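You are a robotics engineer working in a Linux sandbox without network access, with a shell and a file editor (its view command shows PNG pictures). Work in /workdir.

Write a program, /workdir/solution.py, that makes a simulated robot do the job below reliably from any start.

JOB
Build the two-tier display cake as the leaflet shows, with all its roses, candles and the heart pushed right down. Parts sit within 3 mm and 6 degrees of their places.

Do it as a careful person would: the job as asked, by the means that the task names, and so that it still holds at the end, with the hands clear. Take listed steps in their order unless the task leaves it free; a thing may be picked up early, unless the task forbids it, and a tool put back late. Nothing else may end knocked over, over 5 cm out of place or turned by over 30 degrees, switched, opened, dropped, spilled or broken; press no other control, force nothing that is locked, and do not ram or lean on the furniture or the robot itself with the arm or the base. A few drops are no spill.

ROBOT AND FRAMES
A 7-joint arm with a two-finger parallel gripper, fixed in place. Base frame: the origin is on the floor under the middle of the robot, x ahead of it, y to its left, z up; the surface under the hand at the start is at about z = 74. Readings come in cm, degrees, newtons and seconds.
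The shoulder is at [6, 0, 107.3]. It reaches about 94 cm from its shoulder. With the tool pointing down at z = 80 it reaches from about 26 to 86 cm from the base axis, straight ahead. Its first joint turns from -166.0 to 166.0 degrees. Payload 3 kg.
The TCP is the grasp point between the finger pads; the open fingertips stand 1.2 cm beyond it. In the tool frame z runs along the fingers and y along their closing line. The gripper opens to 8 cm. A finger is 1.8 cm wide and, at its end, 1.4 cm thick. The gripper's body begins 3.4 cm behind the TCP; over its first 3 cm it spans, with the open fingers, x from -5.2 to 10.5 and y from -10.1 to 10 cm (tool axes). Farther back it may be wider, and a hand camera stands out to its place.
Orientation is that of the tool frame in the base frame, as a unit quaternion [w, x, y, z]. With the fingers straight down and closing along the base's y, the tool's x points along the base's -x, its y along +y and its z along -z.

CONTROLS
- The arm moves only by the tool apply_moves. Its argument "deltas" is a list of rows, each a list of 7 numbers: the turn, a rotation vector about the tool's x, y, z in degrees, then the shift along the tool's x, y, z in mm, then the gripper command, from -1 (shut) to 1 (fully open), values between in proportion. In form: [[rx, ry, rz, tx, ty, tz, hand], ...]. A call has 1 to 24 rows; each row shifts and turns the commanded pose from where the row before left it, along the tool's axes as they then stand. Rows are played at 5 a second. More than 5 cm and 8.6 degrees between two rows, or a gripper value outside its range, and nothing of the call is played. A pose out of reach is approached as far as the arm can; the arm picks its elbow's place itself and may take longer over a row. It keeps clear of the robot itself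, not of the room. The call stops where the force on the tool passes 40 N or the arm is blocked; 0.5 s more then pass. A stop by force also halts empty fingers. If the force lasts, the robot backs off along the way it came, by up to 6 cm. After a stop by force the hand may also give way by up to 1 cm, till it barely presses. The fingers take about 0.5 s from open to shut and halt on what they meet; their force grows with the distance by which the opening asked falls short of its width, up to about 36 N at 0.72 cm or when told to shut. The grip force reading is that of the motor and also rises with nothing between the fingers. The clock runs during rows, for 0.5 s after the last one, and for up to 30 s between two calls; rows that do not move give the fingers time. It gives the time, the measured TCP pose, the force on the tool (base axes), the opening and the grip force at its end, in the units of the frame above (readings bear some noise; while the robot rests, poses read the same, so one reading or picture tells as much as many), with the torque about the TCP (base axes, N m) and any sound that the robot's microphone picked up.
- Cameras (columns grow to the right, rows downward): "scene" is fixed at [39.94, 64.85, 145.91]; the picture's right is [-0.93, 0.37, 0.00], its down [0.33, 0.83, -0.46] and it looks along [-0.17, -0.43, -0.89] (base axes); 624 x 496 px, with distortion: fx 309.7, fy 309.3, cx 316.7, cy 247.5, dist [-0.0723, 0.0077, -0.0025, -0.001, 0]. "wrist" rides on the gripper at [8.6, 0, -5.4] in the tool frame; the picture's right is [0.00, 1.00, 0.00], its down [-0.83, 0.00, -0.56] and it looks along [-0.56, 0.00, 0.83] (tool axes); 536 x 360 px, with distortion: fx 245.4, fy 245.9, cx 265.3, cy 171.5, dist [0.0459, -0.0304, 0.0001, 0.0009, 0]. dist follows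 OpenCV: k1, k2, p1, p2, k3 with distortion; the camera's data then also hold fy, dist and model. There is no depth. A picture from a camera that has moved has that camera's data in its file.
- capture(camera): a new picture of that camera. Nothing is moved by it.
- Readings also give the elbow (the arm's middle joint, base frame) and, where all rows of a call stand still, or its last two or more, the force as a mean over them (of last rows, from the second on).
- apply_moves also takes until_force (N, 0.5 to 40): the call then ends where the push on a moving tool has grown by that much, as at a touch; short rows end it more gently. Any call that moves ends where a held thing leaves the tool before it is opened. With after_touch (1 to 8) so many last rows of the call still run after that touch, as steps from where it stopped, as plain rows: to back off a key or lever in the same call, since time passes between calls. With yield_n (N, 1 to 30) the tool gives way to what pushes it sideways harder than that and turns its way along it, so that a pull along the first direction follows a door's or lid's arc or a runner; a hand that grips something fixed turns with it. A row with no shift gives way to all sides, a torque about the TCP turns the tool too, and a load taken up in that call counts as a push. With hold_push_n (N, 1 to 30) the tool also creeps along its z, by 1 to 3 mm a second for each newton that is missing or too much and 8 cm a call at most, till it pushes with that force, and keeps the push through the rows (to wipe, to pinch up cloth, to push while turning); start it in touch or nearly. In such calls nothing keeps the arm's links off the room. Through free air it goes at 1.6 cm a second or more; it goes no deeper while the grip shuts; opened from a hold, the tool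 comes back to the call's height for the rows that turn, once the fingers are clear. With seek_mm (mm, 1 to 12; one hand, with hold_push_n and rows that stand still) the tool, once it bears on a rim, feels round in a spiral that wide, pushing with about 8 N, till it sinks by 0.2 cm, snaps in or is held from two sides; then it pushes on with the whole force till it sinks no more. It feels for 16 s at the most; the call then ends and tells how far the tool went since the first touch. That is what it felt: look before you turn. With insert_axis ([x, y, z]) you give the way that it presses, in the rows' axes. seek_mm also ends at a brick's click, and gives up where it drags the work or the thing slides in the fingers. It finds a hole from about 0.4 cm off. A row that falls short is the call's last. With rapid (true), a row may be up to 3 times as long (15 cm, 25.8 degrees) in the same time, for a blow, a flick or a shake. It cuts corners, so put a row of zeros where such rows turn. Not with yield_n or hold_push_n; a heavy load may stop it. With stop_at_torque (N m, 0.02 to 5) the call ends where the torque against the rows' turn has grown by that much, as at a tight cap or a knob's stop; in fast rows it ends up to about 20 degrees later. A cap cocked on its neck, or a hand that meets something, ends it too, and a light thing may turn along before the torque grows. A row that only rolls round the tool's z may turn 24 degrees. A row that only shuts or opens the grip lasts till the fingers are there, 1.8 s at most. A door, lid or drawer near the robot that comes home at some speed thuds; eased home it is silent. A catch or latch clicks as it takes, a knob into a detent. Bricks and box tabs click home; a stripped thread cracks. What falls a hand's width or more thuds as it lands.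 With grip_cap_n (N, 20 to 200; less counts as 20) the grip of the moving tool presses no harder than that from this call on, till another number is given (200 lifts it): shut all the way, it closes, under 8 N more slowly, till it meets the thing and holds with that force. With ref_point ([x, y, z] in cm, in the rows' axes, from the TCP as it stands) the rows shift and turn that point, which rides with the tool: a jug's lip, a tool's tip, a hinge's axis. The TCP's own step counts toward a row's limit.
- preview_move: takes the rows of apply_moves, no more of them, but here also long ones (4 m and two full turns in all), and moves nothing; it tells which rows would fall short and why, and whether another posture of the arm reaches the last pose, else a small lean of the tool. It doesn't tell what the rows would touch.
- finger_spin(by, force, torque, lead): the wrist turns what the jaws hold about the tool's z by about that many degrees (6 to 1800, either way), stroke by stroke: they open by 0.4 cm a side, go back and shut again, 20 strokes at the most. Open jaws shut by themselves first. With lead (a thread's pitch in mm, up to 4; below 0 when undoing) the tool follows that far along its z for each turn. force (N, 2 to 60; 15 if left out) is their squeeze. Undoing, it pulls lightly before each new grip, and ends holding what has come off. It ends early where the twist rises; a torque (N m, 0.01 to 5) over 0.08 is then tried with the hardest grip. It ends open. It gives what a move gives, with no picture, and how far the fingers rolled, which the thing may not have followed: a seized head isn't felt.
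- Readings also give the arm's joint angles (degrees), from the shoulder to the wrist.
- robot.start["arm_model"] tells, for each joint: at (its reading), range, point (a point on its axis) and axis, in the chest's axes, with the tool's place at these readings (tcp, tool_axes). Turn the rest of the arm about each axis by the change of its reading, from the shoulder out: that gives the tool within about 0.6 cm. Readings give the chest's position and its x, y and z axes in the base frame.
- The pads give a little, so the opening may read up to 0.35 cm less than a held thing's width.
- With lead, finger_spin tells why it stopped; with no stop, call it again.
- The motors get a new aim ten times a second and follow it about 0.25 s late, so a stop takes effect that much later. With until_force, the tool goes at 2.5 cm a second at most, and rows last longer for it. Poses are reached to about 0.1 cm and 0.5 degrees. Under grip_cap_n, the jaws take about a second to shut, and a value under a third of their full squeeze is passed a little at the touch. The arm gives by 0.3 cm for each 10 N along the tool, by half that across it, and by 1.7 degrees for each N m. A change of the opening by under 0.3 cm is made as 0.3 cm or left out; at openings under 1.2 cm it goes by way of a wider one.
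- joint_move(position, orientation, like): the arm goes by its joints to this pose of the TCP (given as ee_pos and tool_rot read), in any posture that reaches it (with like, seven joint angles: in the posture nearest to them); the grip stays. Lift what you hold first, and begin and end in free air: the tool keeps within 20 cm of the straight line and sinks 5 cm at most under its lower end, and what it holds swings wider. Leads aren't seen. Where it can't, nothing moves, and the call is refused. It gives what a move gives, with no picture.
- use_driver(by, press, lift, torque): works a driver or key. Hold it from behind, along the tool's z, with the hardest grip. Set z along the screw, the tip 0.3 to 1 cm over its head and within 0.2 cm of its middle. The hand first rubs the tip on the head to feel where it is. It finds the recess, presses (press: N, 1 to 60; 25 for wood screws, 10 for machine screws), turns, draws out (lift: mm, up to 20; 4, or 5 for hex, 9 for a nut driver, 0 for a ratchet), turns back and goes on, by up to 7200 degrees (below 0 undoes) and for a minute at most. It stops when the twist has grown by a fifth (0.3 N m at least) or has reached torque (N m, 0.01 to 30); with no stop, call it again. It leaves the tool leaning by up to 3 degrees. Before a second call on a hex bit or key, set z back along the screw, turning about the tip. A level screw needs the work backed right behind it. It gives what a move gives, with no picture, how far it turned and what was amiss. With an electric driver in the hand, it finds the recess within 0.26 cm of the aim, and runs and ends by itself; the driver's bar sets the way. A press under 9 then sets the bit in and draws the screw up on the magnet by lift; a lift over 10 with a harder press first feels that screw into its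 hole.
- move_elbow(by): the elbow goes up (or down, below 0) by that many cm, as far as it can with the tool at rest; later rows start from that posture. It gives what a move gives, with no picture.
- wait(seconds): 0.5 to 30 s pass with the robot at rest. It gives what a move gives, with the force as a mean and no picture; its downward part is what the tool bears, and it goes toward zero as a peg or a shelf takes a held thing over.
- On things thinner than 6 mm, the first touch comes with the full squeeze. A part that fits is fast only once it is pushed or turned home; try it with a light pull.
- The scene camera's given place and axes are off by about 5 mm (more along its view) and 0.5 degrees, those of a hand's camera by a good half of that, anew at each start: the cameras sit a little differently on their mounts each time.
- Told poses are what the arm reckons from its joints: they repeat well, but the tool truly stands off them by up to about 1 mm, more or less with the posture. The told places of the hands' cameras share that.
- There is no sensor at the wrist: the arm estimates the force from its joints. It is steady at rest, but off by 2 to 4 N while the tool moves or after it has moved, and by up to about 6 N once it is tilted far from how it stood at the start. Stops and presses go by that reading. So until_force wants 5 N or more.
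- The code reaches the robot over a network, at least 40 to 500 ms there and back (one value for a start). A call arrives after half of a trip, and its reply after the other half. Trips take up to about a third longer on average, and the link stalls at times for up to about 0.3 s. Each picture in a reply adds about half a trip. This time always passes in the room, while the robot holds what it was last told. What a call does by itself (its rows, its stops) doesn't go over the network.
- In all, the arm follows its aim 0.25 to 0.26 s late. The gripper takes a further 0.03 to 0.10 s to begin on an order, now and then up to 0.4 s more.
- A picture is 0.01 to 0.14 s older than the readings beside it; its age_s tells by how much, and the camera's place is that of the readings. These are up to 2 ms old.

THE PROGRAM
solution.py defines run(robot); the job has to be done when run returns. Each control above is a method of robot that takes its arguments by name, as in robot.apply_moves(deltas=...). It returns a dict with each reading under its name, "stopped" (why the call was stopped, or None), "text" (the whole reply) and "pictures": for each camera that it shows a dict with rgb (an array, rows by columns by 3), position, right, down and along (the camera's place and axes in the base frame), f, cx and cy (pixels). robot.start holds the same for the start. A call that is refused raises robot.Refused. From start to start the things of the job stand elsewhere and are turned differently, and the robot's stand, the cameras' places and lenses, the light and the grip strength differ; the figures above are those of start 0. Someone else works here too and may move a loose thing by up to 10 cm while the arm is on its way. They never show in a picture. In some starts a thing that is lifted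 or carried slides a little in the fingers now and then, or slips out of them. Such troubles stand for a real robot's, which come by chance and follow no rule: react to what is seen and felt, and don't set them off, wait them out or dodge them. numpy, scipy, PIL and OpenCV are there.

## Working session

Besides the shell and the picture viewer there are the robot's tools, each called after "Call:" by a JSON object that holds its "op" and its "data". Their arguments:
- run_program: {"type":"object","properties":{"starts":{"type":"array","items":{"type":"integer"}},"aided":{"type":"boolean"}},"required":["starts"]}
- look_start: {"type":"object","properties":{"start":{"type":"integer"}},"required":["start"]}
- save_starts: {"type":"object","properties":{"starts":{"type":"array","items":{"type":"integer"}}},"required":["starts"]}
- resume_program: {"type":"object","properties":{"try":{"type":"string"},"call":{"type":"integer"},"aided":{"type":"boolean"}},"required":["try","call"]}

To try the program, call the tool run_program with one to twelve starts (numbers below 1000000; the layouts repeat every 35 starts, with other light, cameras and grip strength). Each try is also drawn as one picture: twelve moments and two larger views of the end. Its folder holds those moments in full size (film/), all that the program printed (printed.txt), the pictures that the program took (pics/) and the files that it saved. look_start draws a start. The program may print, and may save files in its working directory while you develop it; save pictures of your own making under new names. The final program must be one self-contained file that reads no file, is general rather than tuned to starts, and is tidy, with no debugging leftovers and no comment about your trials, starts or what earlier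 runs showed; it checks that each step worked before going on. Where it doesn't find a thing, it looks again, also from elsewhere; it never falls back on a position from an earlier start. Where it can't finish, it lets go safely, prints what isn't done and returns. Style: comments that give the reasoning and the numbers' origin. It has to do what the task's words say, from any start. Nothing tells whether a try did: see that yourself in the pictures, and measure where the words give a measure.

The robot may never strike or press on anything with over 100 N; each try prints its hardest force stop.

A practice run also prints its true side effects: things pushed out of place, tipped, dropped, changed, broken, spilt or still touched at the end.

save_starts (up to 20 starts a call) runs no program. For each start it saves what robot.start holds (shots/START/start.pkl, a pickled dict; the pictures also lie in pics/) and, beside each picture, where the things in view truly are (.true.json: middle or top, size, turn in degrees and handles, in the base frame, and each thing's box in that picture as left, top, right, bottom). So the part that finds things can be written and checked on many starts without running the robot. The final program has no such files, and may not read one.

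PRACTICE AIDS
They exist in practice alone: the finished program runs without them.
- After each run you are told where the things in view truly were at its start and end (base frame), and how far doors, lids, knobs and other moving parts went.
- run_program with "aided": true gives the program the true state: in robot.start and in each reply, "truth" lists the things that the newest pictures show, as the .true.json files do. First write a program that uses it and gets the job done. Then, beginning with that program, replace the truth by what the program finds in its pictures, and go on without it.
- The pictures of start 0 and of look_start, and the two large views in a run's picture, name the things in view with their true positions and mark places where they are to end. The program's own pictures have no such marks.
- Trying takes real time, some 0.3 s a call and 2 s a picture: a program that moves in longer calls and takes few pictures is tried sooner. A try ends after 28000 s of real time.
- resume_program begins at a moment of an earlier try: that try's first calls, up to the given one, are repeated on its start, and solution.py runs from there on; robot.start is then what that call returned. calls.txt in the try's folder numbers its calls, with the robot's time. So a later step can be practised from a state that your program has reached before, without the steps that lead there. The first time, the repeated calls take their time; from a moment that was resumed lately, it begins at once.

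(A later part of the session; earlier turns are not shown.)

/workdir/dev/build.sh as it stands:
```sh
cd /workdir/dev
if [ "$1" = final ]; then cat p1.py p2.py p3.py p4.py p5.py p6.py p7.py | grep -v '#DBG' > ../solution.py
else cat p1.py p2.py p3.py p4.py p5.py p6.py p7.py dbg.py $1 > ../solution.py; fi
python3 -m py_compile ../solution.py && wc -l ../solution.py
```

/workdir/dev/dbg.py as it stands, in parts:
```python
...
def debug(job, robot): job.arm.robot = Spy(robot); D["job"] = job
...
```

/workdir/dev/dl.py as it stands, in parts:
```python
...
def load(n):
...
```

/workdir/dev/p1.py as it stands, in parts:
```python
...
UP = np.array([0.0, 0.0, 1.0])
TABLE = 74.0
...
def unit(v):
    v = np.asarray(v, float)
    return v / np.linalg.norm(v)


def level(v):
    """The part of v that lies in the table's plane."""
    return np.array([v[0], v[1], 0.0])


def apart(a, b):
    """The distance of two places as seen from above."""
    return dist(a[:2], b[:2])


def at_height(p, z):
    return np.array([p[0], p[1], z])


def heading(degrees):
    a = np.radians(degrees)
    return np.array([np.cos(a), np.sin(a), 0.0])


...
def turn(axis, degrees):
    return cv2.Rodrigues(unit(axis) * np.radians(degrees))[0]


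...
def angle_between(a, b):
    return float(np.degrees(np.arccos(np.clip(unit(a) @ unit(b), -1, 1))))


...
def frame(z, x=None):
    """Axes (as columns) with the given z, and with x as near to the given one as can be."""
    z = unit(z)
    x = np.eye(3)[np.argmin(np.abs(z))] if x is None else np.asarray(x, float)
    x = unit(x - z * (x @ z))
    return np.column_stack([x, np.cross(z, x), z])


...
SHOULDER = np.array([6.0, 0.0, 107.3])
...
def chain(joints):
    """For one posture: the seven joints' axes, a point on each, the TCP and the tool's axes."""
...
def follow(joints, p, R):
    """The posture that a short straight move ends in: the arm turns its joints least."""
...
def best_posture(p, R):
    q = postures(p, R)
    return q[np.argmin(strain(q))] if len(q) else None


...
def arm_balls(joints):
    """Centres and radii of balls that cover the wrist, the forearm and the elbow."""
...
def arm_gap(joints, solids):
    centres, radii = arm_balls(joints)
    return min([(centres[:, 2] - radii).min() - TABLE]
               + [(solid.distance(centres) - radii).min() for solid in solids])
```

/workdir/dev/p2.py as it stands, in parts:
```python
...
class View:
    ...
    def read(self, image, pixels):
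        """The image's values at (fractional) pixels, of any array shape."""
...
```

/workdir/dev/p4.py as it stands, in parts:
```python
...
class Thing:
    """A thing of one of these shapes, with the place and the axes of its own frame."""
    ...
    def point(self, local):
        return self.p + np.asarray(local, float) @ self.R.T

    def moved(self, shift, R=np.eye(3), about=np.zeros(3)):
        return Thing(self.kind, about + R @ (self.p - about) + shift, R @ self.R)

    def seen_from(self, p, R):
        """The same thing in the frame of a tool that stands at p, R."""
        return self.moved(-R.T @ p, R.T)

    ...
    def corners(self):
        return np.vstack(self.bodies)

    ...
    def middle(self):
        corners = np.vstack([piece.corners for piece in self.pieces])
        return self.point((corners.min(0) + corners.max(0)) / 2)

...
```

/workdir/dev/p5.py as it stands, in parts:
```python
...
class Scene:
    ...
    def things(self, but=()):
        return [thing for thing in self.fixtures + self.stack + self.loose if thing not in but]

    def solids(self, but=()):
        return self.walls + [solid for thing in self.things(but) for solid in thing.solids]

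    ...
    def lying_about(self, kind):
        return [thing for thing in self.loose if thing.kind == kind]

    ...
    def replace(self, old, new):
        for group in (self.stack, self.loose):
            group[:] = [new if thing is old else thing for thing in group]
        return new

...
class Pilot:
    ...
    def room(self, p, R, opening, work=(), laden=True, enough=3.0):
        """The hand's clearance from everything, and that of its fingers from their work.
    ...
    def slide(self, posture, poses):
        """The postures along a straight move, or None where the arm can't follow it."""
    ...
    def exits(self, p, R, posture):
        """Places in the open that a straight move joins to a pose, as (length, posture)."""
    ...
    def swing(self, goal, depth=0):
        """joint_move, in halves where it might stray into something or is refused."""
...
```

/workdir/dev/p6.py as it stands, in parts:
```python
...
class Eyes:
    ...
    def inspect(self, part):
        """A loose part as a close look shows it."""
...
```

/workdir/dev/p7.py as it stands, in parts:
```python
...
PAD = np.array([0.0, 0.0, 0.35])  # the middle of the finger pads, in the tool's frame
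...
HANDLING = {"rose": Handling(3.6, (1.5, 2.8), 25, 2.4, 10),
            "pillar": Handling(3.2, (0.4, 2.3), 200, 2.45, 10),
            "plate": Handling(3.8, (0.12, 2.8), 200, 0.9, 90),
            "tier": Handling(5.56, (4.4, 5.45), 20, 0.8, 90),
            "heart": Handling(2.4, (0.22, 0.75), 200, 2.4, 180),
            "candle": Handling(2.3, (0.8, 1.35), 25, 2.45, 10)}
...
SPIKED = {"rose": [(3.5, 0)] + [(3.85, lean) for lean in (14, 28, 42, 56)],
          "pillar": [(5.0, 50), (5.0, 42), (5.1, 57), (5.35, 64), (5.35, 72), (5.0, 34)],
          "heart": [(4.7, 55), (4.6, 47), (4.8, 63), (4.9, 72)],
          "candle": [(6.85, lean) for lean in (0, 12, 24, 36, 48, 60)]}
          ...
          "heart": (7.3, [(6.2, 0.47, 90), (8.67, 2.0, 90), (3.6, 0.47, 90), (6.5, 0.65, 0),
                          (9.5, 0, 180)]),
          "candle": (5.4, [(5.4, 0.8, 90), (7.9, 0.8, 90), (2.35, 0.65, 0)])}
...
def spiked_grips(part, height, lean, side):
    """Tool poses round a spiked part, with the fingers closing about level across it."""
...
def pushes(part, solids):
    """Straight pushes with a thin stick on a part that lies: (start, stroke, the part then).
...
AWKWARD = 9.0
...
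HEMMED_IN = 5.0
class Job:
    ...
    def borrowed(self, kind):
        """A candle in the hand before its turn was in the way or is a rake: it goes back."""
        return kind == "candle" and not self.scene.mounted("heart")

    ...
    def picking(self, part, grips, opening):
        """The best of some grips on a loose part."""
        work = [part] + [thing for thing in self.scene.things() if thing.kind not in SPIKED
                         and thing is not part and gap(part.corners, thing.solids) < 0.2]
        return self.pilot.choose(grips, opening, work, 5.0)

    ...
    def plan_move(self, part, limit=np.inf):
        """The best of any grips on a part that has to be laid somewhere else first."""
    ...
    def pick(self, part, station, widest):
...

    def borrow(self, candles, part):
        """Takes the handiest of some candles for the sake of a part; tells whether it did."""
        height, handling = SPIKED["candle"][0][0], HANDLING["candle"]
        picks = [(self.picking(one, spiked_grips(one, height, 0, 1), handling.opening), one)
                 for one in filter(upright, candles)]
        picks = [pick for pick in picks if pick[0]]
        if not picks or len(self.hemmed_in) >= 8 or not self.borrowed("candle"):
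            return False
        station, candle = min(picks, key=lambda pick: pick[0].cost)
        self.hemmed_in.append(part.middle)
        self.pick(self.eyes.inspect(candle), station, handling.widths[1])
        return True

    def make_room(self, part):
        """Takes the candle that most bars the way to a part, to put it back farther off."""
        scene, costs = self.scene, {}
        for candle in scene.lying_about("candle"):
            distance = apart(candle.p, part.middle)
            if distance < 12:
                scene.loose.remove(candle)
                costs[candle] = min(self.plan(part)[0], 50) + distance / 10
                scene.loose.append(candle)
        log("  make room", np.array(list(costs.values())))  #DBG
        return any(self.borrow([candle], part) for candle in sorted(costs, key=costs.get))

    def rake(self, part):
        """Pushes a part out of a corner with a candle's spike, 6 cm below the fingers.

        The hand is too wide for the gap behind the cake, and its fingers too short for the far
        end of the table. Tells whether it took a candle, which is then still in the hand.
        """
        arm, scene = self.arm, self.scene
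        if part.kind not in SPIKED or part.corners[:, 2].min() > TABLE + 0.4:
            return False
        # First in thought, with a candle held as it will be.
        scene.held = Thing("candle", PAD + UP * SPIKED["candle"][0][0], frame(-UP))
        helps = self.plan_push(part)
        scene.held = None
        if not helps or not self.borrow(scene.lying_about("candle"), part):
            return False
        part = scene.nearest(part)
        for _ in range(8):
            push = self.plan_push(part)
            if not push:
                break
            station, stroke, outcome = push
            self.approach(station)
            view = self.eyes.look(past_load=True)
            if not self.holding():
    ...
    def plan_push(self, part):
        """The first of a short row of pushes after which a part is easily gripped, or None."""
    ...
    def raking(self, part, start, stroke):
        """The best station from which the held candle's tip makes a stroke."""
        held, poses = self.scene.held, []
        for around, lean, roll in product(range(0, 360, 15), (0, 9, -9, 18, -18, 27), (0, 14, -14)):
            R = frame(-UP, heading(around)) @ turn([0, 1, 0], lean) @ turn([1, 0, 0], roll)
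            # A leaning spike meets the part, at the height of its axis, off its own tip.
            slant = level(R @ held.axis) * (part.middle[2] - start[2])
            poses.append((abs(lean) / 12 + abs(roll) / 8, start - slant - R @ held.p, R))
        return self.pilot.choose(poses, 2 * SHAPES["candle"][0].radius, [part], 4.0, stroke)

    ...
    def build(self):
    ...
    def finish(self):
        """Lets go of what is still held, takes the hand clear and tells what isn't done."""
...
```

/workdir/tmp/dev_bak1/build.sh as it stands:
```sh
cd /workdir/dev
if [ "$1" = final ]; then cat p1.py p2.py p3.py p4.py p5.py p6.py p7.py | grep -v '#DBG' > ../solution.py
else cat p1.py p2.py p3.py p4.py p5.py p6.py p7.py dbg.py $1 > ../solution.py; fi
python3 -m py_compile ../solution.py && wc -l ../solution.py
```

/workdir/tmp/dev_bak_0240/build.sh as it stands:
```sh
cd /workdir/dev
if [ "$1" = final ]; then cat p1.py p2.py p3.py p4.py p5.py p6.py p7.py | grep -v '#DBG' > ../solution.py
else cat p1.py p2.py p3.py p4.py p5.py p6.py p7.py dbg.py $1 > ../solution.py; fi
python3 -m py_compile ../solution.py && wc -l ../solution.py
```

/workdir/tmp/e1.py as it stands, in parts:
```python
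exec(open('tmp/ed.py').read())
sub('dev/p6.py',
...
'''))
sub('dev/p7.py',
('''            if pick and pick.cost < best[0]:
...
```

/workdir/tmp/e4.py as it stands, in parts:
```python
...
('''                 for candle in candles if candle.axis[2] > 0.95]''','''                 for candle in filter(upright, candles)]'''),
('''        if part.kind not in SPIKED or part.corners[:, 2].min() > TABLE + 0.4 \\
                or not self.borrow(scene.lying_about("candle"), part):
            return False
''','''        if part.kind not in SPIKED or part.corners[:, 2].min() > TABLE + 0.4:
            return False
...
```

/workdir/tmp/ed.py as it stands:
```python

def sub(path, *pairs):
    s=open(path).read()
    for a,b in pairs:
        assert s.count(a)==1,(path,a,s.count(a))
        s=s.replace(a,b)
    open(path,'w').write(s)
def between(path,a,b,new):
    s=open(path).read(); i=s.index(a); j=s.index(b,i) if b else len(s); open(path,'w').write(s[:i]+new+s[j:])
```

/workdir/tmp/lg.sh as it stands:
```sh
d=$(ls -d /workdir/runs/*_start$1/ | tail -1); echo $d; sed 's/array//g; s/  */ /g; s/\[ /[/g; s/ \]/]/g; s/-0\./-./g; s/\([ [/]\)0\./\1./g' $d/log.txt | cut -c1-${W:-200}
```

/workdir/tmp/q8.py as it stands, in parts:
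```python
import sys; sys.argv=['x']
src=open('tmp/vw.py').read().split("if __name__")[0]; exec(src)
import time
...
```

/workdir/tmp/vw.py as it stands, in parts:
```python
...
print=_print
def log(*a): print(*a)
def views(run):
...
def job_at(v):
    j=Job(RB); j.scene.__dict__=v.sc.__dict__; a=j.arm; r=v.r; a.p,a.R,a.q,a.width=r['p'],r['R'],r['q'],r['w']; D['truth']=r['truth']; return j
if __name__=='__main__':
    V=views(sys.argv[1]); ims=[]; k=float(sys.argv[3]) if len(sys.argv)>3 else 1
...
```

View /workdir/tmp/a.png

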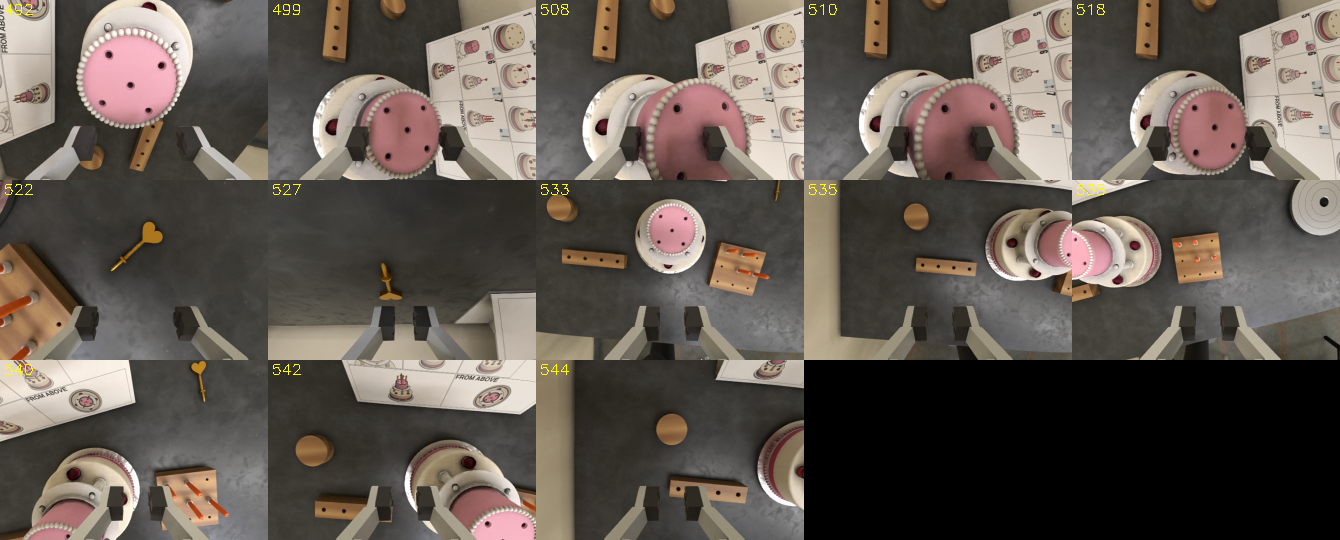

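```bash
cd /workdir; cat dev/dbg.py | sed -n 1,200p | cut -c1-170; grep -n '"heart": \[' -A7 dev/p4.py | head -14;  grep -n '"candle": \[' -A4 dev/p4.py | head -6; grep ' cal ' runs/065_start111/log.txt
```

```text
import pickle, time
np.set_printoptions(precision=2, suppress=True, linewidth=220)
NM = {'pillar': 'cake pillar', 'heart': 'heart topper', 'rose': 'sugar rose', 'tier': 'top tier', 'plate': 'separator plate', 'candle': 'cake candle', 'cake': 'display ca
D = dict(truth=[], n=0, calls=0, job=None, clock=0)
def log(*a):
    with open("log.txt", "a") as f: _print("%3d/%3d" % (D["n"] - 1, D["calls"]), *[x for x in a if not (isinstance(x, str) and x == "")], file=f)
def err(t, R=np.eye(3)):
    c = [u for u in D["truth"] if u["name"] == NM.get(t.kind)]
    if not c: return "-"
    m = t.point(UP * {"rose": 2.1, "pillar": 4.15, "candle": 4.35, "heart": 4.75, "tier": 2.75, "plate": 0.6}.get(t.kind, 0))
    u = min(c, key=lambda u: np.linalg.norm(u["centre"] - m)); s = "e%s t%.0f/%d" % (R.T @ (m - u["centre"]), angle_between(t.axis, UP), u["tilt"])
    if t.kind in ("plate", "tier"): s += " y%.1f" % wrap(t.yaw - u["yaw"], 90)
    elif u["tilt"] > 45: s += " y%.1f" % wrap(azimuth(-t.axis) - 90 - u["yaw"])
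    elif t.kind == "heart": s += " y%.1f" % wrap(t.yaw - u["yaw"], 180)
    return s
def keep(eyes, picture, view):
    a, s = eyes.arm, eyes.scene; pack = lambda g: [(t.kind, t.p, t.R) for t in g]
    with open("views.pkl", "ab") as f:
        pickle.dump(dict(pic=dict(picture), p=a.p, R=a.R, q=a.q, w=a.width, mount=eyes.mount, gains=eyes.gains, truth=D["truth"], call=D["calls"], walls=[w.__dict__ for w
                         fixtures=pack(s.fixtures), stack=pack(s.stack), loose=pack(s.loose), held=pack([s.held] if s.held else [])), f)
    D["n"] += 1
class Spy:
    def __init__(s, robot): s.r = robot
    def __getattr__(s, name):
        f = getattr(s.r, name)
        if name in ("start", "Refused"): return f
        def g(**k):
            D["calls"] += 1; r = f(**k)
            if name == "capture": D["truth"] = r.get("truth", [])
            t = [l for l in r.get("text", "").split("\n") if "sound" in l or "heard" in l or "thud" in l]
            if t or (r.get("stopped") and "until_force" not in k): log("    !", name, r.get("stopped"), t)
            return r
        return g
def debug(job, robot): job.arm.robot = Spy(robot); D["job"] = job
_print = print
def print(*a):
    t = " ".join(map(str, a))
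    if t.startswith("Trying"): D.setdefault("sb", []).append(t[14:54]); return
    from collections import Counter
    _print(t, *["| %dx %s" % (n, k) for k, n in Counter(D.pop("sb", [])).items()])
def verdict(robot):
    T = {}
    for cam in ("scene", "wrist"):
        for u in robot.capture(camera=cam).get("truth", []): T[u["name"], tuple(np.round(u["centre"], 1))] = u
    T = list(T.values()); c = [u for u in T if u["name"] == "display cake"]
    if not c: return
    C, yaw, out = np.array(c[0]["centre"]), c[0]["yaw"], {}
    H = np.vstack([ROSE_HOLES, PILLAR_HOLES]) @ turn(UP, yaw).T; P = [np.array(u["centre"]) - C for u in T if u["name"] in (NM["rose"], NM["pillar"])]
    pr = [(h, level(p)) for p in P for h in H if np.linalg.norm(level(p) - h) < 0.4] + [(np.zeros(3), np.zeros(3))]
    if len(pr) > 3:
        x = least_squares(lambda x: np.ravel([turn(UP, x[2]) @ h + level(x) - p for h, p in pr]), [0, 0, 0.]).x; C = C + level(x); yaw += x[2]
    R = turn(UP, yaw); c[0] = dict(c[0], yaw=yaw)
    seats = dict(rose=ROSE_HOLES + UP * 81.9, pillar=PILLAR_HOLES + UP * 83.9, plate=[UP * 87.8], tier=[UP * 90.35], heart=[UP * 95.5], candle=TIER_HOLES[1:] + UP * 95.0)
    for k, S in seats.items():
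        us = [u for u in T if u["name"] == NM[k]]; e = [min(np.linalg.norm(R.T @ (u["centre"] - level(C)) - s) for s in S) for u in us]
        if us: out[k] = "%s%d %.2f t%d" % (k[:2], len(us), max(e), max(u["tilt"] for u in us)) + (" y%.0f" % wrap(us[0]["yaw"] - c[0]["yaw"], 180 if k == "heart" else 90)
    _print("VERDICT", " | ".join(out.values()))
def crashed():
    import traceback; t = traceback.format_exc(); log(t); D["cr"] = D.get("cr", 0) + 1
    if D["cr"] < 2: _print("CRASH", [l.strip()[:110] for l in t.split("\n") if "line" in l][-2:], t.split("\n")[-2][:150])
_run = run
def run(robot):
    try: _run(robot); verdict(robot)
    except Exception:
        import traceback; t = traceback.format_exc(); log(t); _print("CRASH", [l.strip()[:110] for l in t.split("\n") if "line" in l][-2:], t.split("\n")[-2][:150])
58:    "heart": [heart_half(1), heart_half(-1),
59-              Turned("gold", (2.75, 0.23), (6.9, 0.23)),
60-              Turned("gold", (2.4, 0.67), (2.75, 0.67)),
61-              Turned("gold", (0, 0.05), (0.4, 0.21), (2.4, 0.21))],
62-    "plate": [Turned("white", (0, 7.5), (0.4, 7.5)), Turned("white", (0.4, 5.5), (1.2, 5.5))],
63-    "tier": [Turned("pink", (5.4, 4.3), (5.9, 4.3)), Turned("pale", (0, 5), (5, 5), (5.3, 4.85)),
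64-             Turned("pale", (5.35, 4.78), (5.6, 4.87), (5.85, 4.72))],
65-    "cake": [Turned("white", (1.2, 9.9), (8.2, 9.9)), Turned("white", (0, 11.8), (1.2, 11.8))],
--
264:         "heart": [(resting("heart", 93, 0.83), 360)],
265-         "plate": [(resting("plate", 0, 3), 1), (resting("plate", 0, 0), 1)],
266-         "tier": [(resting("tier", 0, 0), 1)],
267-         "cake": [(resting("cake", 0, 0), 1)],
268-         "block": [(resting("block", 0, 0), 90)],
55:    "candle": [Turned("orange", (3.5, 0.55), (8.4, 0.55), (8.73, 0.3)),
56-               Turned("white", (2.6, 0.76), (3.5, 0.76)),
57-               Turned("white", (0, 0.05), (0.38, 0.24), (2.6, 0.24))],
58-    "heart": [heart_half(1), heart_half(-1),
59-              Turned("gold", (2.75, 0.23), (6.9, 0.23)),
--
  6/ 14 cal [-0.23 -0.03  0.58] [50.59 53.39 82.2 ] -45.22704997814715 0.26680738360760625 gains [0.92 0.94 0.95] leaflet (array([-0.24, 20.16,  0.01]), 25.75831885561213)
```

```bash
cd /workdir; sed -n '/^SHAPES/,/^}/p' dev/p4.py | head -40; sed -n '/    def room/,/    def viewpoint/p' dev/p5.py | head -30; sed -n '/    def choose/,/^$/p' dev/p5.py; sed -n '/    def choose/,$p' dev/p5.py | sed -n 6,60p
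```

```text
SHAPES = {
    "rose": [Turned("red", (2.8, 1.16), (3.3, 1.3), (3.8, 1.19), (4.1, 0.88)),
             Turned("green", (2.4, 0.85), (2.75, 1.26), (2.8, 1.26)),
             Turned("white", (0, 0.05), (0.47, 0.27), (2.4, 0.27))],
    "pillar": [Turned("white", (3.17, 0.85), (6.72, 0.85)),
               Turned("white", (0.04, 0.3), (0.45, 0.5), (2.45, 0.5)),
               Turned("white", (2.45, 1.1), (2.97, 1.1), (3.17, 0.85)),
               Turned("white", (6.72, 0.85), (6.97, 1.1), (7.48, 1.1)),
               Turned("white", (7.48, 0.4), (8.15, 0.4), (8.36, 0.25))],
    "candle": [Turned("orange", (3.5, 0.55), (8.4, 0.55), (8.73, 0.3)),
               Turned("white", (2.6, 0.76), (3.5, 0.76)),
               Turned("white", (0, 0.05), (0.38, 0.24), (2.6, 0.24))],
    "heart": [heart_half(1), heart_half(-1),
              Turned("gold", (2.75, 0.23), (6.9, 0.23)),
              Turned("gold", (2.4, 0.67), (2.75, 0.67)),
              Turned("gold", (0, 0.05), (0.4, 0.21), (2.4, 0.21))],
    "plate": [Turned("white", (0, 7.5), (0.4, 7.5)), Turned("white", (0.4, 5.5), (1.2, 5.5))],
    "tier": [Turned("pink", (5.4, 4.3), (5.9, 4.3)), Turned("pale", (0, 5), (5, 5), (5.3, 4.85)),
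             Turned("pale", (5.35, 4.78), (5.6, 4.87), (5.85, 4.72))],
    "cake": [Turned("white", (1.2, 9.9), (8.2, 9.9)), Turned("white", (0, 11.8), (1.2, 11.8))],
    "block": [brick("wood", 15, 15, 3)],
    "bar": [brick("wood", 20, 4.5, 3)],
    "riser": [Turned("wood", (0, 3.8), (3, 3.8))],
    "leaflet": [brick("white", 42, 0.4, 29.7)]}


class Thing:
    """A thing of one of these shapes, with the place and the axes of its own frame."""

    def __init__(self, kind, p, R=np.eye(3)):
        self.kind, self.p, self.R = kind, np.asarray(p, float), R
        self.pieces = SHAPES[kind]

    def point(self, local):
        return self.p + np.asarray(local, float) @ self.R.T

    def moved(self, shift, R=np.eye(3), about=np.zeros(3)):
        return Thing(self.kind, about + R @ (self.p - about) + shift, R @ self.R)

    def seen_from(self, p, R):
    def room(self, p, R, opening, work=(), laden=True, enough=3.0):
        """The hand's clearance from everything, and that of its fingers from their work.

        The things in `work`, and the table, are known well: the fingers may go close to them.
        """
        fingers, body = finger_points(opening), HAND_BODY @ R.T + p
        if laden and self.scene.held:
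            fingers = np.vstack([fingers, self.scene.held.corners])
        fingers = fingers @ R.T + p
        near = [solid for thing in work for solid in thing.solids]
        clear = min(gap(np.vstack([fingers, body]), self.scene.solids(work), enough),
                    gap(body, near, enough), body[:, 2].min() - TABLE)
        # The solids of a loose plate or tier are too plain to show where the fingers go in.
        near = [solid for thing in work for solid in thing.solids
                if thing.kind not in ("plate", "tier") or thing in self.scene.stack]
        return clear, min(fingers[:, 2].min() - TABLE, gap(fingers, near, 99))

    def in_the_open(self, p, R, margin=2.5):
        """Clear of what is known, and 7 cm up: above a low thing that was moved or not seen."""
        clear, height = self.room(p, R, self.arm.width)
        return clear >= margin and height >= 7

    def slide(self, posture, poses):
        """The postures along a straight move, or None where the arm can't follow it."""
        track, solids = [], self.scene.solids()
        for p, R in poses:
            posture = follow(posture, p, R)
            if posture is None or arm_gap(posture, solids) < 0.5:
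                return None
            track.append(posture)
    def choose(self, candidates, opening, work, rise, stroke=None):
        """The best of some working poses, each given as (cost, p, R), or None.

        it holds counts as a finger, and it must also be able to go that way and up again.
        """
        best, tall = None, [solid for solid in self.scene.solids() if solid.size > 3.4]
        for prior, p, R in sorted(candidates, key=lambda c: c[0]):
            if best and prior >= best.cost:
                break
            # A rough test first, for speed: a few points of the hand against the big things.
            if gap(HAND_BODY[::11] @ R.T + p, tall, 0.3) < 0.3:
                continue
            prior += 3 * sum(dist(p, other.p) < 1.5 and angle_of(R.T @ other.R) < 15
                             for other in self.shunned)
            q = best_posture(p, R)
            if q is None or (best and prior + strain(q) / 2 >= best.cost):
                continue
            poses = [(p + UP * h, R) for h in np.linspace(0, rise, int(rise / 1.5) + 2)]
            onward = [] if stroke is None else ([(p + stroke * t, R) for t in (0.25, 0.5, 0.75)]
                                                + [(above + stroke, R) for above, _ in poses])
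            least = 3.0
            for number, pose in enumerate(poses + onward):
                clear, close = self.room(*pose, opening, work, laden=bool(onward))
                least = min(least, clear if close > 0.08 or number >= len(poses) else 0)
                if least < 0.3:
                    break
            track = least >= 0.3 and self.slide(q, onward) is not None and self.slide(q, poses)
            if track:
                cost = prior + max(strain(q), strain(track[-1])) / 2 + 3 * max(0, 1.2 - least) ** 2
                if (not best or cost < best.cost) and any(self.exits(*poses[-1], track[-1])):
                    best = Station(cost, p, R, opening, rise, track[-1])
        return best


# A working pose, the fingers' opening, and the posture of the arm `rise` cm above the pose.
Station = namedtuple("Station", "cost p R opening rise posture")
```

```bash
cd /workdir; cat > tmp/e2.py <<'E'
exec(open('tmp/ed.py').read())
between('dev/p7.py','    def borrow(self, candles, part):','    def make_room(self, part):','''    def borrowing(self, candles, lean=0, side=1):
        """The handiest of some standing candles and a grip on it, or None."""
        height, opening = SPIKED["candle"][0][0], HANDLING["candle"].opening
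        picks = [(one, self.picking(one, spiked_grips(one, height, lean, side), opening))
                 for one in filter(upright, candles)]
        if len(self.hemmed_in) >= 8 or not self.borrowed("candle"):
            return None
        return min((pick for pick in picks if pick[1]), key=lambda pick: pick[1].cost, default=None)

    def borrow(self, candle, station, part):
        """Takes a candle for the sake of a part."""
        self.hemmed_in.append(part.middle)
        self.pick(self.eyes.inspect(candle), station, HANDLING["candle"].widths[1])

''')
sub('dev/p7.py',
('''        return any(self.borrow([candle], part) for candle in sorted(costs, key=costs.get))
''','''        for candle in sorted(costs, key=costs.get):
            loan = self.borrowing([candle])
            if loan:
                self.borrow(*loan, part)
                return True
        return False

    def take_rake(self, part):
        """Takes a candle if, in thought, it frees a part. Held aslant, it reaches 3 cm farther."""
        scene = self.scene
        for lean, side in ((0, 1), (30, 1), (30, -1)):
            loan = self.borrowing(scene.lying_about("candle"), lean, side)
            if loan:
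                candle, station = loan
                scene.held = candle.seen_from(station.p, station.R)
                helps = self.plan_push(part)
                scene.held = None
                if helps:
                    self.borrow(candle, station, part)
                    return True
        return False
'''),
('''        if part.kind not in SPIKED or part.corners[:, 2].min() > TABLE + 0.4:
            return False
        # First in thought, with a candle held as it will be.
        scene.held = Thing("candle", PAD + UP * SPIKED["candle"][0][0], frame(-UP))
        helps = self.plan_push(part)
        scene.held = None
        if not helps or not self.borrow(scene.lying_about("candle"), part):
            return False
''','''        if part.kind not in SPIKED or part.corners[:, 2].min() > TABLE + 0.4 \\
                or not self.take_rake(part):
            return False
'''),
('''        for around, lean, roll in product(range(0, 360, 15), (0, 9, -9, 18, -18, 27), (0, 14, -14)):
            R = frame(-UP, heading(around)) @ turn([0, 1, 0], lean) @ turn([1, 0, 0], roll)
''','''        plumb, leans = swing(held.axis, -UP), (0, 9, -9, 18, -18, 27, -27)
        for around, lean, roll in product(range(0, 360, 15), leans, (0, 14, -14)):
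            R = frame(-UP, heading(around)) @ turn([0, 1, 0], lean) @ turn([1, 0, 0], roll) @ plumb
'''),
('''                          (9.5, 0, 180)]),''','''                          (9.5, 0, 180), (3.0, 0.47, 160)]),'''))
E
python3 tmp/e2.py; bash dev/build.sh; grep 'fetch heart' runs/065_start111/log.txt; cat > tmp/q9.py <<'E'
import sys; sys.argv=['x']
src=open('tmp/vw.py').read().split("if __name__")[0]; exec(src)
import time,re
n=int([l for l in open('runs/065_start111/log.txt') if 'fetch heart' in l][0].split('/')[0])+1
V=views('065_start111'); v=V[n]; j=job_at(v)
part=j.scene.lying_about('heart')[0]; print(part.middle, part.axis, part.point(UP*4.75))
part=j.scene.replace(part,part.moved(np.array([9.2,3.1,0]))); print(apart(part.p,SHOULDER))
for lean,side in ((0,1),(30,1),(30,-1)):
    t=time.time(); loan=j.borrowing(j.scene.lying_about('candle'),lean,side)
    if not loan: print('no loan'); continue
    j.scene.held=loan[0].seen_from(loan[1].p,loan[1].R); h=j.plan_push(part)
    print(lean,side,loan[1].cost,h and (h[0].cost,h[1],angle_between(h[0].R@j.scene.held.axis,UP),angle_between(h[0].R[:,2],-UP)),'%.1fs'%(time.time()-t)); j.scene.held=None
E
OMP_NUM_THREADS=1 python3 tmp/q9.py
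```

```text
2768 ../solution.py
 66/384 fetch heart [9.96]
 71/417 fetch heart [2.27]
[79.12 40.82 74.59] [ 0.74  0.67 -0.05] [79.1  40.81 74.59]
88.69470096371384
0 1 0.00040038907846815143 None 3.8s
30 1 0.01172897066939052 None 8.1s
30 -1 0.01172897066939059 None 8.4s
```

```bash
cd /workdir; cat >> tmp/q9.py <<'E'
j.scene.held=loan[0].seen_from(loan[1].p,loan[1].R); j.scene.loose.remove(part)
for a,s,o in pushes(part,j.scene.solids([part])):
    if np.linalg.norm(s)>5:
        st=j.raking(part,a,s); print('%.1f'%apart(a,SHOULDER),s,st and round(st.cost,1),'%.1f'%apart(o.p,SHOULDER),j.plan_move(o)[0])
for lean in (0,9,18,27):
    for d in np.arange(95,85,-.25):
        out=unit(level(part.p-SHOULDER)); held=j.scene.held; ok=False
        for around in range(0,360,15):
          for sg in (1,-1):
            R=frame(-UP,heading(around))@turn([0,1,0],sg*lean)@swing(held.axis,-UP)
            if best_posture(at_height(SHOULDER+d*out,74.3)-R@held.p,R) is not None: ok=True
        if ok: print(lean,d); break
E
sed -i 's/^for lean,side in ((0,1),(30,1),(30,-1)):/for lean,side in ((30,1),):/' tmp/q9.py; OMP_NUM_THREADS=1 python3 tmp/q9.py
```

```text
[79.12 40.82 74.59] [ 0.74  0.67 -0.05] [79.1  40.81 74.59]
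88.69470096371384
30 1 0.01172897066939052 None 8.2s
93.9 [4.43 4.04 0.  ] None 93.2 inf
94.2 [4.43 4.04 0.  ] None 94.6 inf
98.9 [-4.43 -4.04  0.  ] None 83.9 2.1411938404805677
98.9 [-5.91 -5.39  0.  ] None 82.0 1.6966358830741757
98.9 [-4.43 -4.04  0.  ] None 83.9 2.1411938404805646
98.9 [-5.91 -5.39  0.  ] None 82.0 1.6966358830741695
92.3 [-2.78 -5.31  0.  ] None 85.1 3.5594396448909955
92.3 [-3.71 -7.09  0.  ] None 83.6 1.8395742864574314
92.7 [-5.55 -2.28  0.  ] None 83.7 1.6365605003858452
92.7 [-7.4  -3.04  0.  ] None 81.8 1.417444059370201
0 88.75
9 91.0
18 92.75
27 93.5
```

```bash
cd /workdir; sed -n '/    def slide/,/    def leaves_leeway/p' dev/p5.py | sed -n 10,45p; cat > tmp/q10.py <<'E'
exec(open('tmp/q9.py').read().split('for lean,side in')[0])
loan=j.borrowing(j.scene.lying_about('candle'),30,1)
held=j.scene.held=loan[0].seen_from(loan[1].p,loan[1].R); j.scene.loose.remove(part); P=j.pilot
a,s,o=[x for x in pushes(part,j.scene.solids([part])) if np.linalg.norm(x[1])>5 and apart(x[0],SHOULDER)<92.5][0]
plumb, leans = swing(held.axis, -UP), (0, 9, -9, 18, -18, 27, -27)
for around, lean, roll in product(range(0, 360, 15), leans, (0, 14, -14)):
    R = frame(-UP, heading(around)) @ turn([0, 1, 0], lean) @ turn([1, 0, 0], roll) @ plumb
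    slant = level(R @ held.axis) * (part.middle[2] - a[2]); p=a-slant-R@held.p; q=best_posture(p,R)
    if q is not None and roll==0:
        poses=[(p+UP*h,R) for h in np.linspace(0,4,4)]; tr=P.slide(q,poses)
        print(around,lean,roll,np.round(q),np.round(P.room(p,R,1.1,[part]),2),tr is not None,P.slide(q,[(p+s*t,R) for t in (.25,.5,.75,1)]) is not None, tr and any(P.exits(*poses[-1],tr[-1])))
E
OMP_NUM_THREADS=1 python3 tmp/q10.py
```

```text
    def exits(self, p, R, posture):
        """Places in the open that a straight move joins to a pose, as (length, posture)."""
        inward = unit(level(SHOULDER - p))
        first = min(self.room(p, R, self.arm.width))
        if self.in_the_open(p, R):
            yield 0.0, posture
        aside = np.cross(UP, inward)
        for way in (UP, -R[:, 2], unit(UP + 0.6 * inward), unit(0.4 * UP + inward),
                    unit(UP - 0.6 * inward), unit(UP + 2 * aside), unit(UP - 2 * aside)):
            q = posture
            for length in (1.5, 3, 5, 7.5, 10, 13, 16, 20, 24, 29, 34):
                there = p + way * length
                track = self.slide(q, [(there, R)])
                if not track or min(self.room(there, R, self.arm.width)) < min(first - 0.05, 1):
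                    break
                q = track[0]
                if self.in_the_open(there, R):
                    yield length + (0 if way is UP else 2), q

    def swing_is_free(self, start, end):
        solids = self.scene.solids()
        count = int(np.abs(end - start).max() / 3) + 2
        for t in sorted(np.linspace(0, 1, count), key=lambda t: abs(t - 0.5)):
            q = start + (end - start) * t
            # The real path may differ a little from the planned one, most in its middle.
            margin = 2.4 + 0.5 * min(1, 6 * min(t, 1 - t))
            if not self.in_the_open(*forward(q), margin) or arm_gap(q, solids) < 1.5:
                return False
        return True

    def line_is_free(self, p, R, posture):
        arm = self.arm
        vector = turn_vector(arm.R.T @ R)
        count = int(max(dist(p, arm.p) / 1.5, angle_of(arm.R.T @ R) / 6)) + 1
        poses = [(arm.p + (p - arm.p) * t, arm.R @ turn_by(vector * t))
[79.12 40.82 74.59] [ 0.74  0.67 -0.05] [79.1  40.81 74.59]
88.69470096371384
0 27 0 [ 39.  83. -23.  40. -47.  19. -95.] [2.64 0.28] False False None
15 18 0 [  35.   84.  -16.   40.  -11.   12. -146.] [3.   0.28] False False None
15 27 0 [  39.   83.  -28.   46.  -30.   -1. -116.] [3.   0.28] False False None
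30 18 0 [  28.   82.    2.   42.    3.    8. -185.] [3.   0.28] False False None
30 27 0 [  26.   82.    4.   48.   -3.   -8. -182.] [3.   0.28] False False None
45 18 0 [  13.   90.   40.   37.  -27.   16. -203.] [3.   0.28] False False None
45 27 0 [27. 81. 10. 41. 66.  9. 97.] [3.   0.28] False False None
60 27 0 [16. 85. 29. 37. 37. 22. 97.] [3.   0.28] False False None
```

```bash
cd /workdir; sed -n '/^def arm_balls/,/^class/p' dev/p1.py | head -24; cat >> tmp/q10.py <<'E'
        c,r=arm_balls(q); S=j.scene.things(); print('   gap',[(t.kind,round(arm_gap(q,t.solids),1)) for t in S if arm_gap(q,t.solids)<2], [round(arm_gap(q,[w]),1) for w in j.scene.walls], follow(q,p+UP*1.3,R) is not None, chain(q)[1][4])
E
OMP_NUM_THREADS=1 python3 tmp/q10.py | grep gap
```

```text
def arm_balls(joints):
    """Centres and radii of balls that cover the wrist, the forearm and the elbow."""
    axes, points, p, R = chain(joints)
    elbow, wrist, across = points[3], points[4], axes[5]
    centres = [p - R[:, 2] * back for back in (14.5, 19, 24.5)]
    centres += [(centres[1] + wrist) / 2, wrist, wrist + 7 * across, wrist - 7 * across]
    centres += [wrist + (elbow - wrist) * t for t in (0.2, 0.4, 0.6, 0.8, 1.0)]
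    return np.array(centres), np.array([4.8, 5, 5.5, 5.5, 6, 5.5, 5.5, 9, 8, 7, 8, 10])


class Can:
   gap [('candle', np.float64(-2.5)), ('candle', np.float64(-2.1)), ('candle', np.float64(-0.9))] [np.float64(5.9), np.float64(5.9)] True [66.11 35.2  91.22]
   gap [('candle', np.float64(-2.3)), ('candle', np.float64(-0.2)), ('candle', np.float64(0.9)), ('candle', np.float64(-0.1))] [np.float64(7.1), np.float64(7.1)] True [66.65 33.38 89.48]
   gap [('block', np.float64(0.9)), ('candle', np.float64(0.1)), ('candle', np.float64(-3.2)), ('candle', np.float64(-0.6)), ('candle', np.float64(-3.6))] [np.float64(3.9), np.float64(3.9)] True [67.25 30.44 88.63]
   gap [('candle', np.float64(0.1)), ('candle', np.float64(-0.7)), ('candle', np.float64(0.0)), ('candle', np.float64(-0.8))] [np.float64(8.4), np.float64(8.4)] True [66.39 32.86 88.39]
   gap [('block', np.float64(1.5)), ('candle', np.float64(-4.0)), ('candle', np.float64(-3.4)), ('candle', np.float64(-2.2)), ('candle', np.float64(-3.1))] [np.float64(4.5), np.float64(4.5)] True [64.99 31.52 84.49]
   gap [('candle', np.float64(1.4)), ('candle', np.float64(-0.8)), ('candle', np.float64(0.1))] [np.float64(7.3), np.float64(7.3)] True [68.4  30.07 88.88]
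   gap [('candle', np.float64(1.1)), ('candle', np.float64(-2.5)), ('candle', np.float64(-1.0)), ('candle', np.float64(-2.5))] [np.float64(5.6), np.float64(5.6)] True [65.98 35.14 90.97]
   gap [('candle', np.float64(-1.8)), ('candle', np.float64(1.9))] [np.float64(5.6), np.float64(5.6)] True [68.99 29.96 90.97]
```

```bash
cd /workdir; cat > tmp/e3.py <<'E'
exec(open('tmp/ed.py').read())
sub('dev/p7.py',
('''            if min(cost - AWKWARD, other_cost) > HEMMED_IN \\
                    and (self.rake(part) or self.make_room(part)):
                return
''','''            # Candles bar the hand within 12 cm, and the wrist of the stretched arm within 30.
            if min(cost - AWKWARD, other_cost) > HEMMED_IN \\
                    and (self.rake(part) or self.make_room(part, 12 if pick or other else 30)):
                return
'''),
('''    def make_room(self, part):
''','''    def make_room(self, part, radius):
'''),
('''            if distance < 12:
''','''            if distance < radius:
'''))
E
python3 tmp/e3.py; cat > dev/x13.py <<'E'
def _run(robot):
    job = Job(robot); debug(job, robot); sc, ey = job.scene, job.eyes
    V = [None]
    f = open('/workdir/tmp/state13.pkl', 'rb'); r = pickle.load(f)
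    for g in ('fixtures', 'stack', 'loose'): setattr(sc, g, [Thing(*t) for t in r[g]])
    for w in r['walls']:
        o = (Box if 'axes' in w else Can).__new__(Box if 'axes' in w else Can); o.__dict__ = dict(w); sc.walls.append(o)
    ey.mount, ey.gains = r['mount'], r['gains']; ey.side_walls = sc.walls[1:]
    job.calibrated = True
    job.build(); job.finish()
E
python3 - <<'E'
import pickle
n=int([l for l in open('/workdir/runs/065_start111/log.txt') if 'fetch heart' in l][0].split('/')[0])+1
f=open('/workdir/runs/065_start111/views.pkl','rb')
for i in range(n+1): r=pickle.load(f)
r.pop('pic'); r.pop('truth')
conv=lambda o: o.tolist() if hasattr(o,'tolist') else [conv(x) for x in o] if isinstance(o,(list,tuple)) else {k:conv(v) for k,v in o.items()} if isinstance(o,dict) else o
s=open('/workdir/dev/x13.py').read()
import re,numpy as np,sys
np.set_printoptions(precision=5,threshold=10**6)
s=s.replace("f = open('/workdir/tmp/state13.pkl', 'rb'); r = pickle.load(f)","array = np.array; r = "+repr({k:r[k] for k in ('fixtures','stack','loose','walls','mount','gains')}))
open('/workdir/dev/x13.py','w').write(s)
E
bash dev/build.sh x13.py; sed -n 528,536p runs/064_start111/calls.txt
```

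```text
2821 ../solution.py
528 957.5 s apply_moves
529 957.6 s capture
530 961.4 s apply_moves
531 967.0 s apply_moves
532 967.1 s capture
533 970.8 s apply_moves
534 970.9 s capture
535 974.5 s apply_moves
536 978.0 s apply_moves
```

Call:
{"op": "resume_program", "data": {"try": "064_start111", "call": 533, "aided": true}}

```text
start 111: the program ran to its end; ended at 2068 s after 608 calls; force stops 0; side effects: none; picture: runs/066_start111/film.png
truly, at the start (base frame, cm): cake pillar middle [10.2, 67.6, 75.1], turned -17.0 degrees; sugar rose middle [53.8, 32.4, 76.7], turned -53.0 degrees; cake pillar middle [21.4, 62.6, 75.1], turned -135.0 degrees; sugar rose middle [57.0, 28.3, 76.7], turned -53.0 degrees; cake pillar middle [26.2, 48.9, 75.1], turned 21.0 degrees; sugar rose middle [60.1, 24.1, 76.7], turned -53.0 degrees; cake pillar middle [21.6, 41.8, 75.1], turned -131.0 degrees; sugar rose middle [58.0, 35.6, 76.7], turned -53.0 degrees; separator plate middle [29.9, 82.9, 77.6], turned -13.0 degrees; top tier middle [46.9, 74.6, 76.7], turned -45.0 degrees; heart topper middle [79.1, 41.0, 74.6], turned 132.0 degrees; cake candle middle [61.1, 31.4, 78.9], turned -53.0 degrees; cake candle middle [64.3, 27.3, 78.9], turned -53.0 degrees; cake candle middle [62.1, 38.7, 78.9], turned -53.0 degrees; cake candle middle [65.3, 34.6, 78.9], turned -53.0 degrees; pillar block middle [26.9, 64.4, 75.5], turned -45.0 degrees
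truly, at the end (base frame, cm): cake pillar middle [50.7, 47.2, 83.9], turned -146.0 degrees; cake pillar middle [44.4, 53.4, 83.9], turned 41.0 degrees; sugar rose middle [56.2, 47.9, 81.9], turned -178.0 degrees; cake pillar middle [50.6, 59.6, 83.9], turned 74.0 degrees; sugar rose middle [45.0, 58.9, 81.9], turned 166.0 degrees; sugar rose middle [45.1, 47.9, 81.9], turned -147.0 degrees; separator plate middle [50.6, 53.4, 87.8], turned -45.0 degrees; top tier middle [35.1, 76.2, 76.7], turned -53.0 degrees; heart topper middle [22.9, 46.0, 74.6], turned -81.0 degrees; cake candle middle [57.9, 35.6, 78.9], turned -60.0 degrees; cake candle middle [60.1, 24.1, 78.9], turned 179.0 degrees; cake candle middle [56.9, 28.2, 78.9], turned -162.0 degrees; cake candle middle [53.8, 32.3, 78.9], turned -112.0 degrees; display cake middle [50.6, 53.4, 78.1], turned -45.0 degrees; pillar block middle [26.9, 64.4, 75.5], turned -45.0 degrees; decoration block middle [61.0, 31.4, 75.5], turned -53.0 degrees
Not in place: 1 of 1 heart, 4 of 4 candle. | 1x the heart finds no seat. | 16x the cake's holes are not found.
VERDICT ro3 0.06 t0 | pi3 0.05 t0 | pl1 0.02 t0 y-0 | ti1 30.76 t180 y-8 | he1 35.49 t93 y-36 | ca4 31.95 t0
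```

```bash
cd /workdir; bash tmp/lg.sh 111 | grep -v -E '^ *[0-9]+/ *[0-9]+ (\[\]|block|sites|bar|riser|walls)' | cut -c1-170 | awk '/finds no seat/{c=8} {print} c&&!--c{exit}' | (head -22; echo ...; tail -42)
```

```text
/workdir/runs/066_start111/
 2/ 7 cake .74/.54/459 [-.05 -.06 .]
 2/ 7 heart .00/.00 .57/.37 .44/.28 .22/.13 .42/.26 .35/.30 .45/.07
 2/ 7 survey missing {'heart': 1} [('block', 23, -8, 1), ('candle', 24, -3, 5), ('candle', 28, -9, 5), ('candle', 19, -2, 5), ('candle', 23, -8, 5), ('bar', -24, -9, 1), 
 7/ 18 cake .69/.46/966 [-.07 -.04 .01]
 7/ 18 heart .00/.00 .92/.83 .60/.56 .53/.44 .46/.49 .21/.22 .42/.09
 7/ 18 survey missing {} [('block', 23, -8, 1), ('candle', 24, -3, 5), ('candle', 19, -2, 5), ('candle', 28, -9, 5), ('candle', 23, -8, 5), ('bar', -24, -9, 1), ('riser',
 7/ 18 fetch heart [50.]
 8/ 21 confirm heart .90/.81/170 [-.05 .14 .] e[-.08 -.07 -.02] t93/93 y0.2
 8/ 21 make room [52.5 52.68 52.94]
 9/ 23 confirm candle .92/.57/49 [.04 .09 .] e[.01 .01 .04] t1/0
 9/ 23 pick cost .0 lean 1 tilt 0 camz -.00
 10/ 27 confirm candle .97/.74/92 [-.05 .04 .01] e[-.04 .05 .05] t0/0
 10/ 32 grip w 1.05 [-.01 .04 -.] [.29 -1. 1.22]
 11/ 39 confirm block .98/.94/133 [-. -.09 -.] -
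 12/ 44 in hand kept .91 wide .91 px 1.4 tip [.01 -.04 .01] ang .5 | was e[.05 .01 .02] t0/0 fit e[.05 .02 .03] t0/0
 12/ 44 place cost .0
 12/ 51 lowered [. .] True first .02 high .02 [-.7 -1.1 2.4] w 1.05
 13/ 54 confirm candle 1.00/.76/92 [.03 -.02 -.] e[-.03 -. .03] t0/0
 13/ 54 fetch heart [50.]
 13/ 58 swing ends off by 5
 14/ 59 confirm heart .92/.81/171 [-.01 .01 .] e[-.09 -.07 -.01] t93/93 y0.2
...
inds no seat
 71/342 cake 1.00/.68/135 [-1.13 -.15 -.]
 72/344 cake 1.00/.70/147 [-.01 .04 -.]
 73/347 cake 1.00/.72/171 [-.07 -. .]
 74/349 cake 1.00/.74/78 [.05 -.04 -.]
 75/351 cake 1.00/.69/170 [-.07 -.01 .]
 76/353 cake 1.00/.64/62 [.08 .02 -.]
 77/355 cake 1.00/.71/173 [-.03 .02 .]
```

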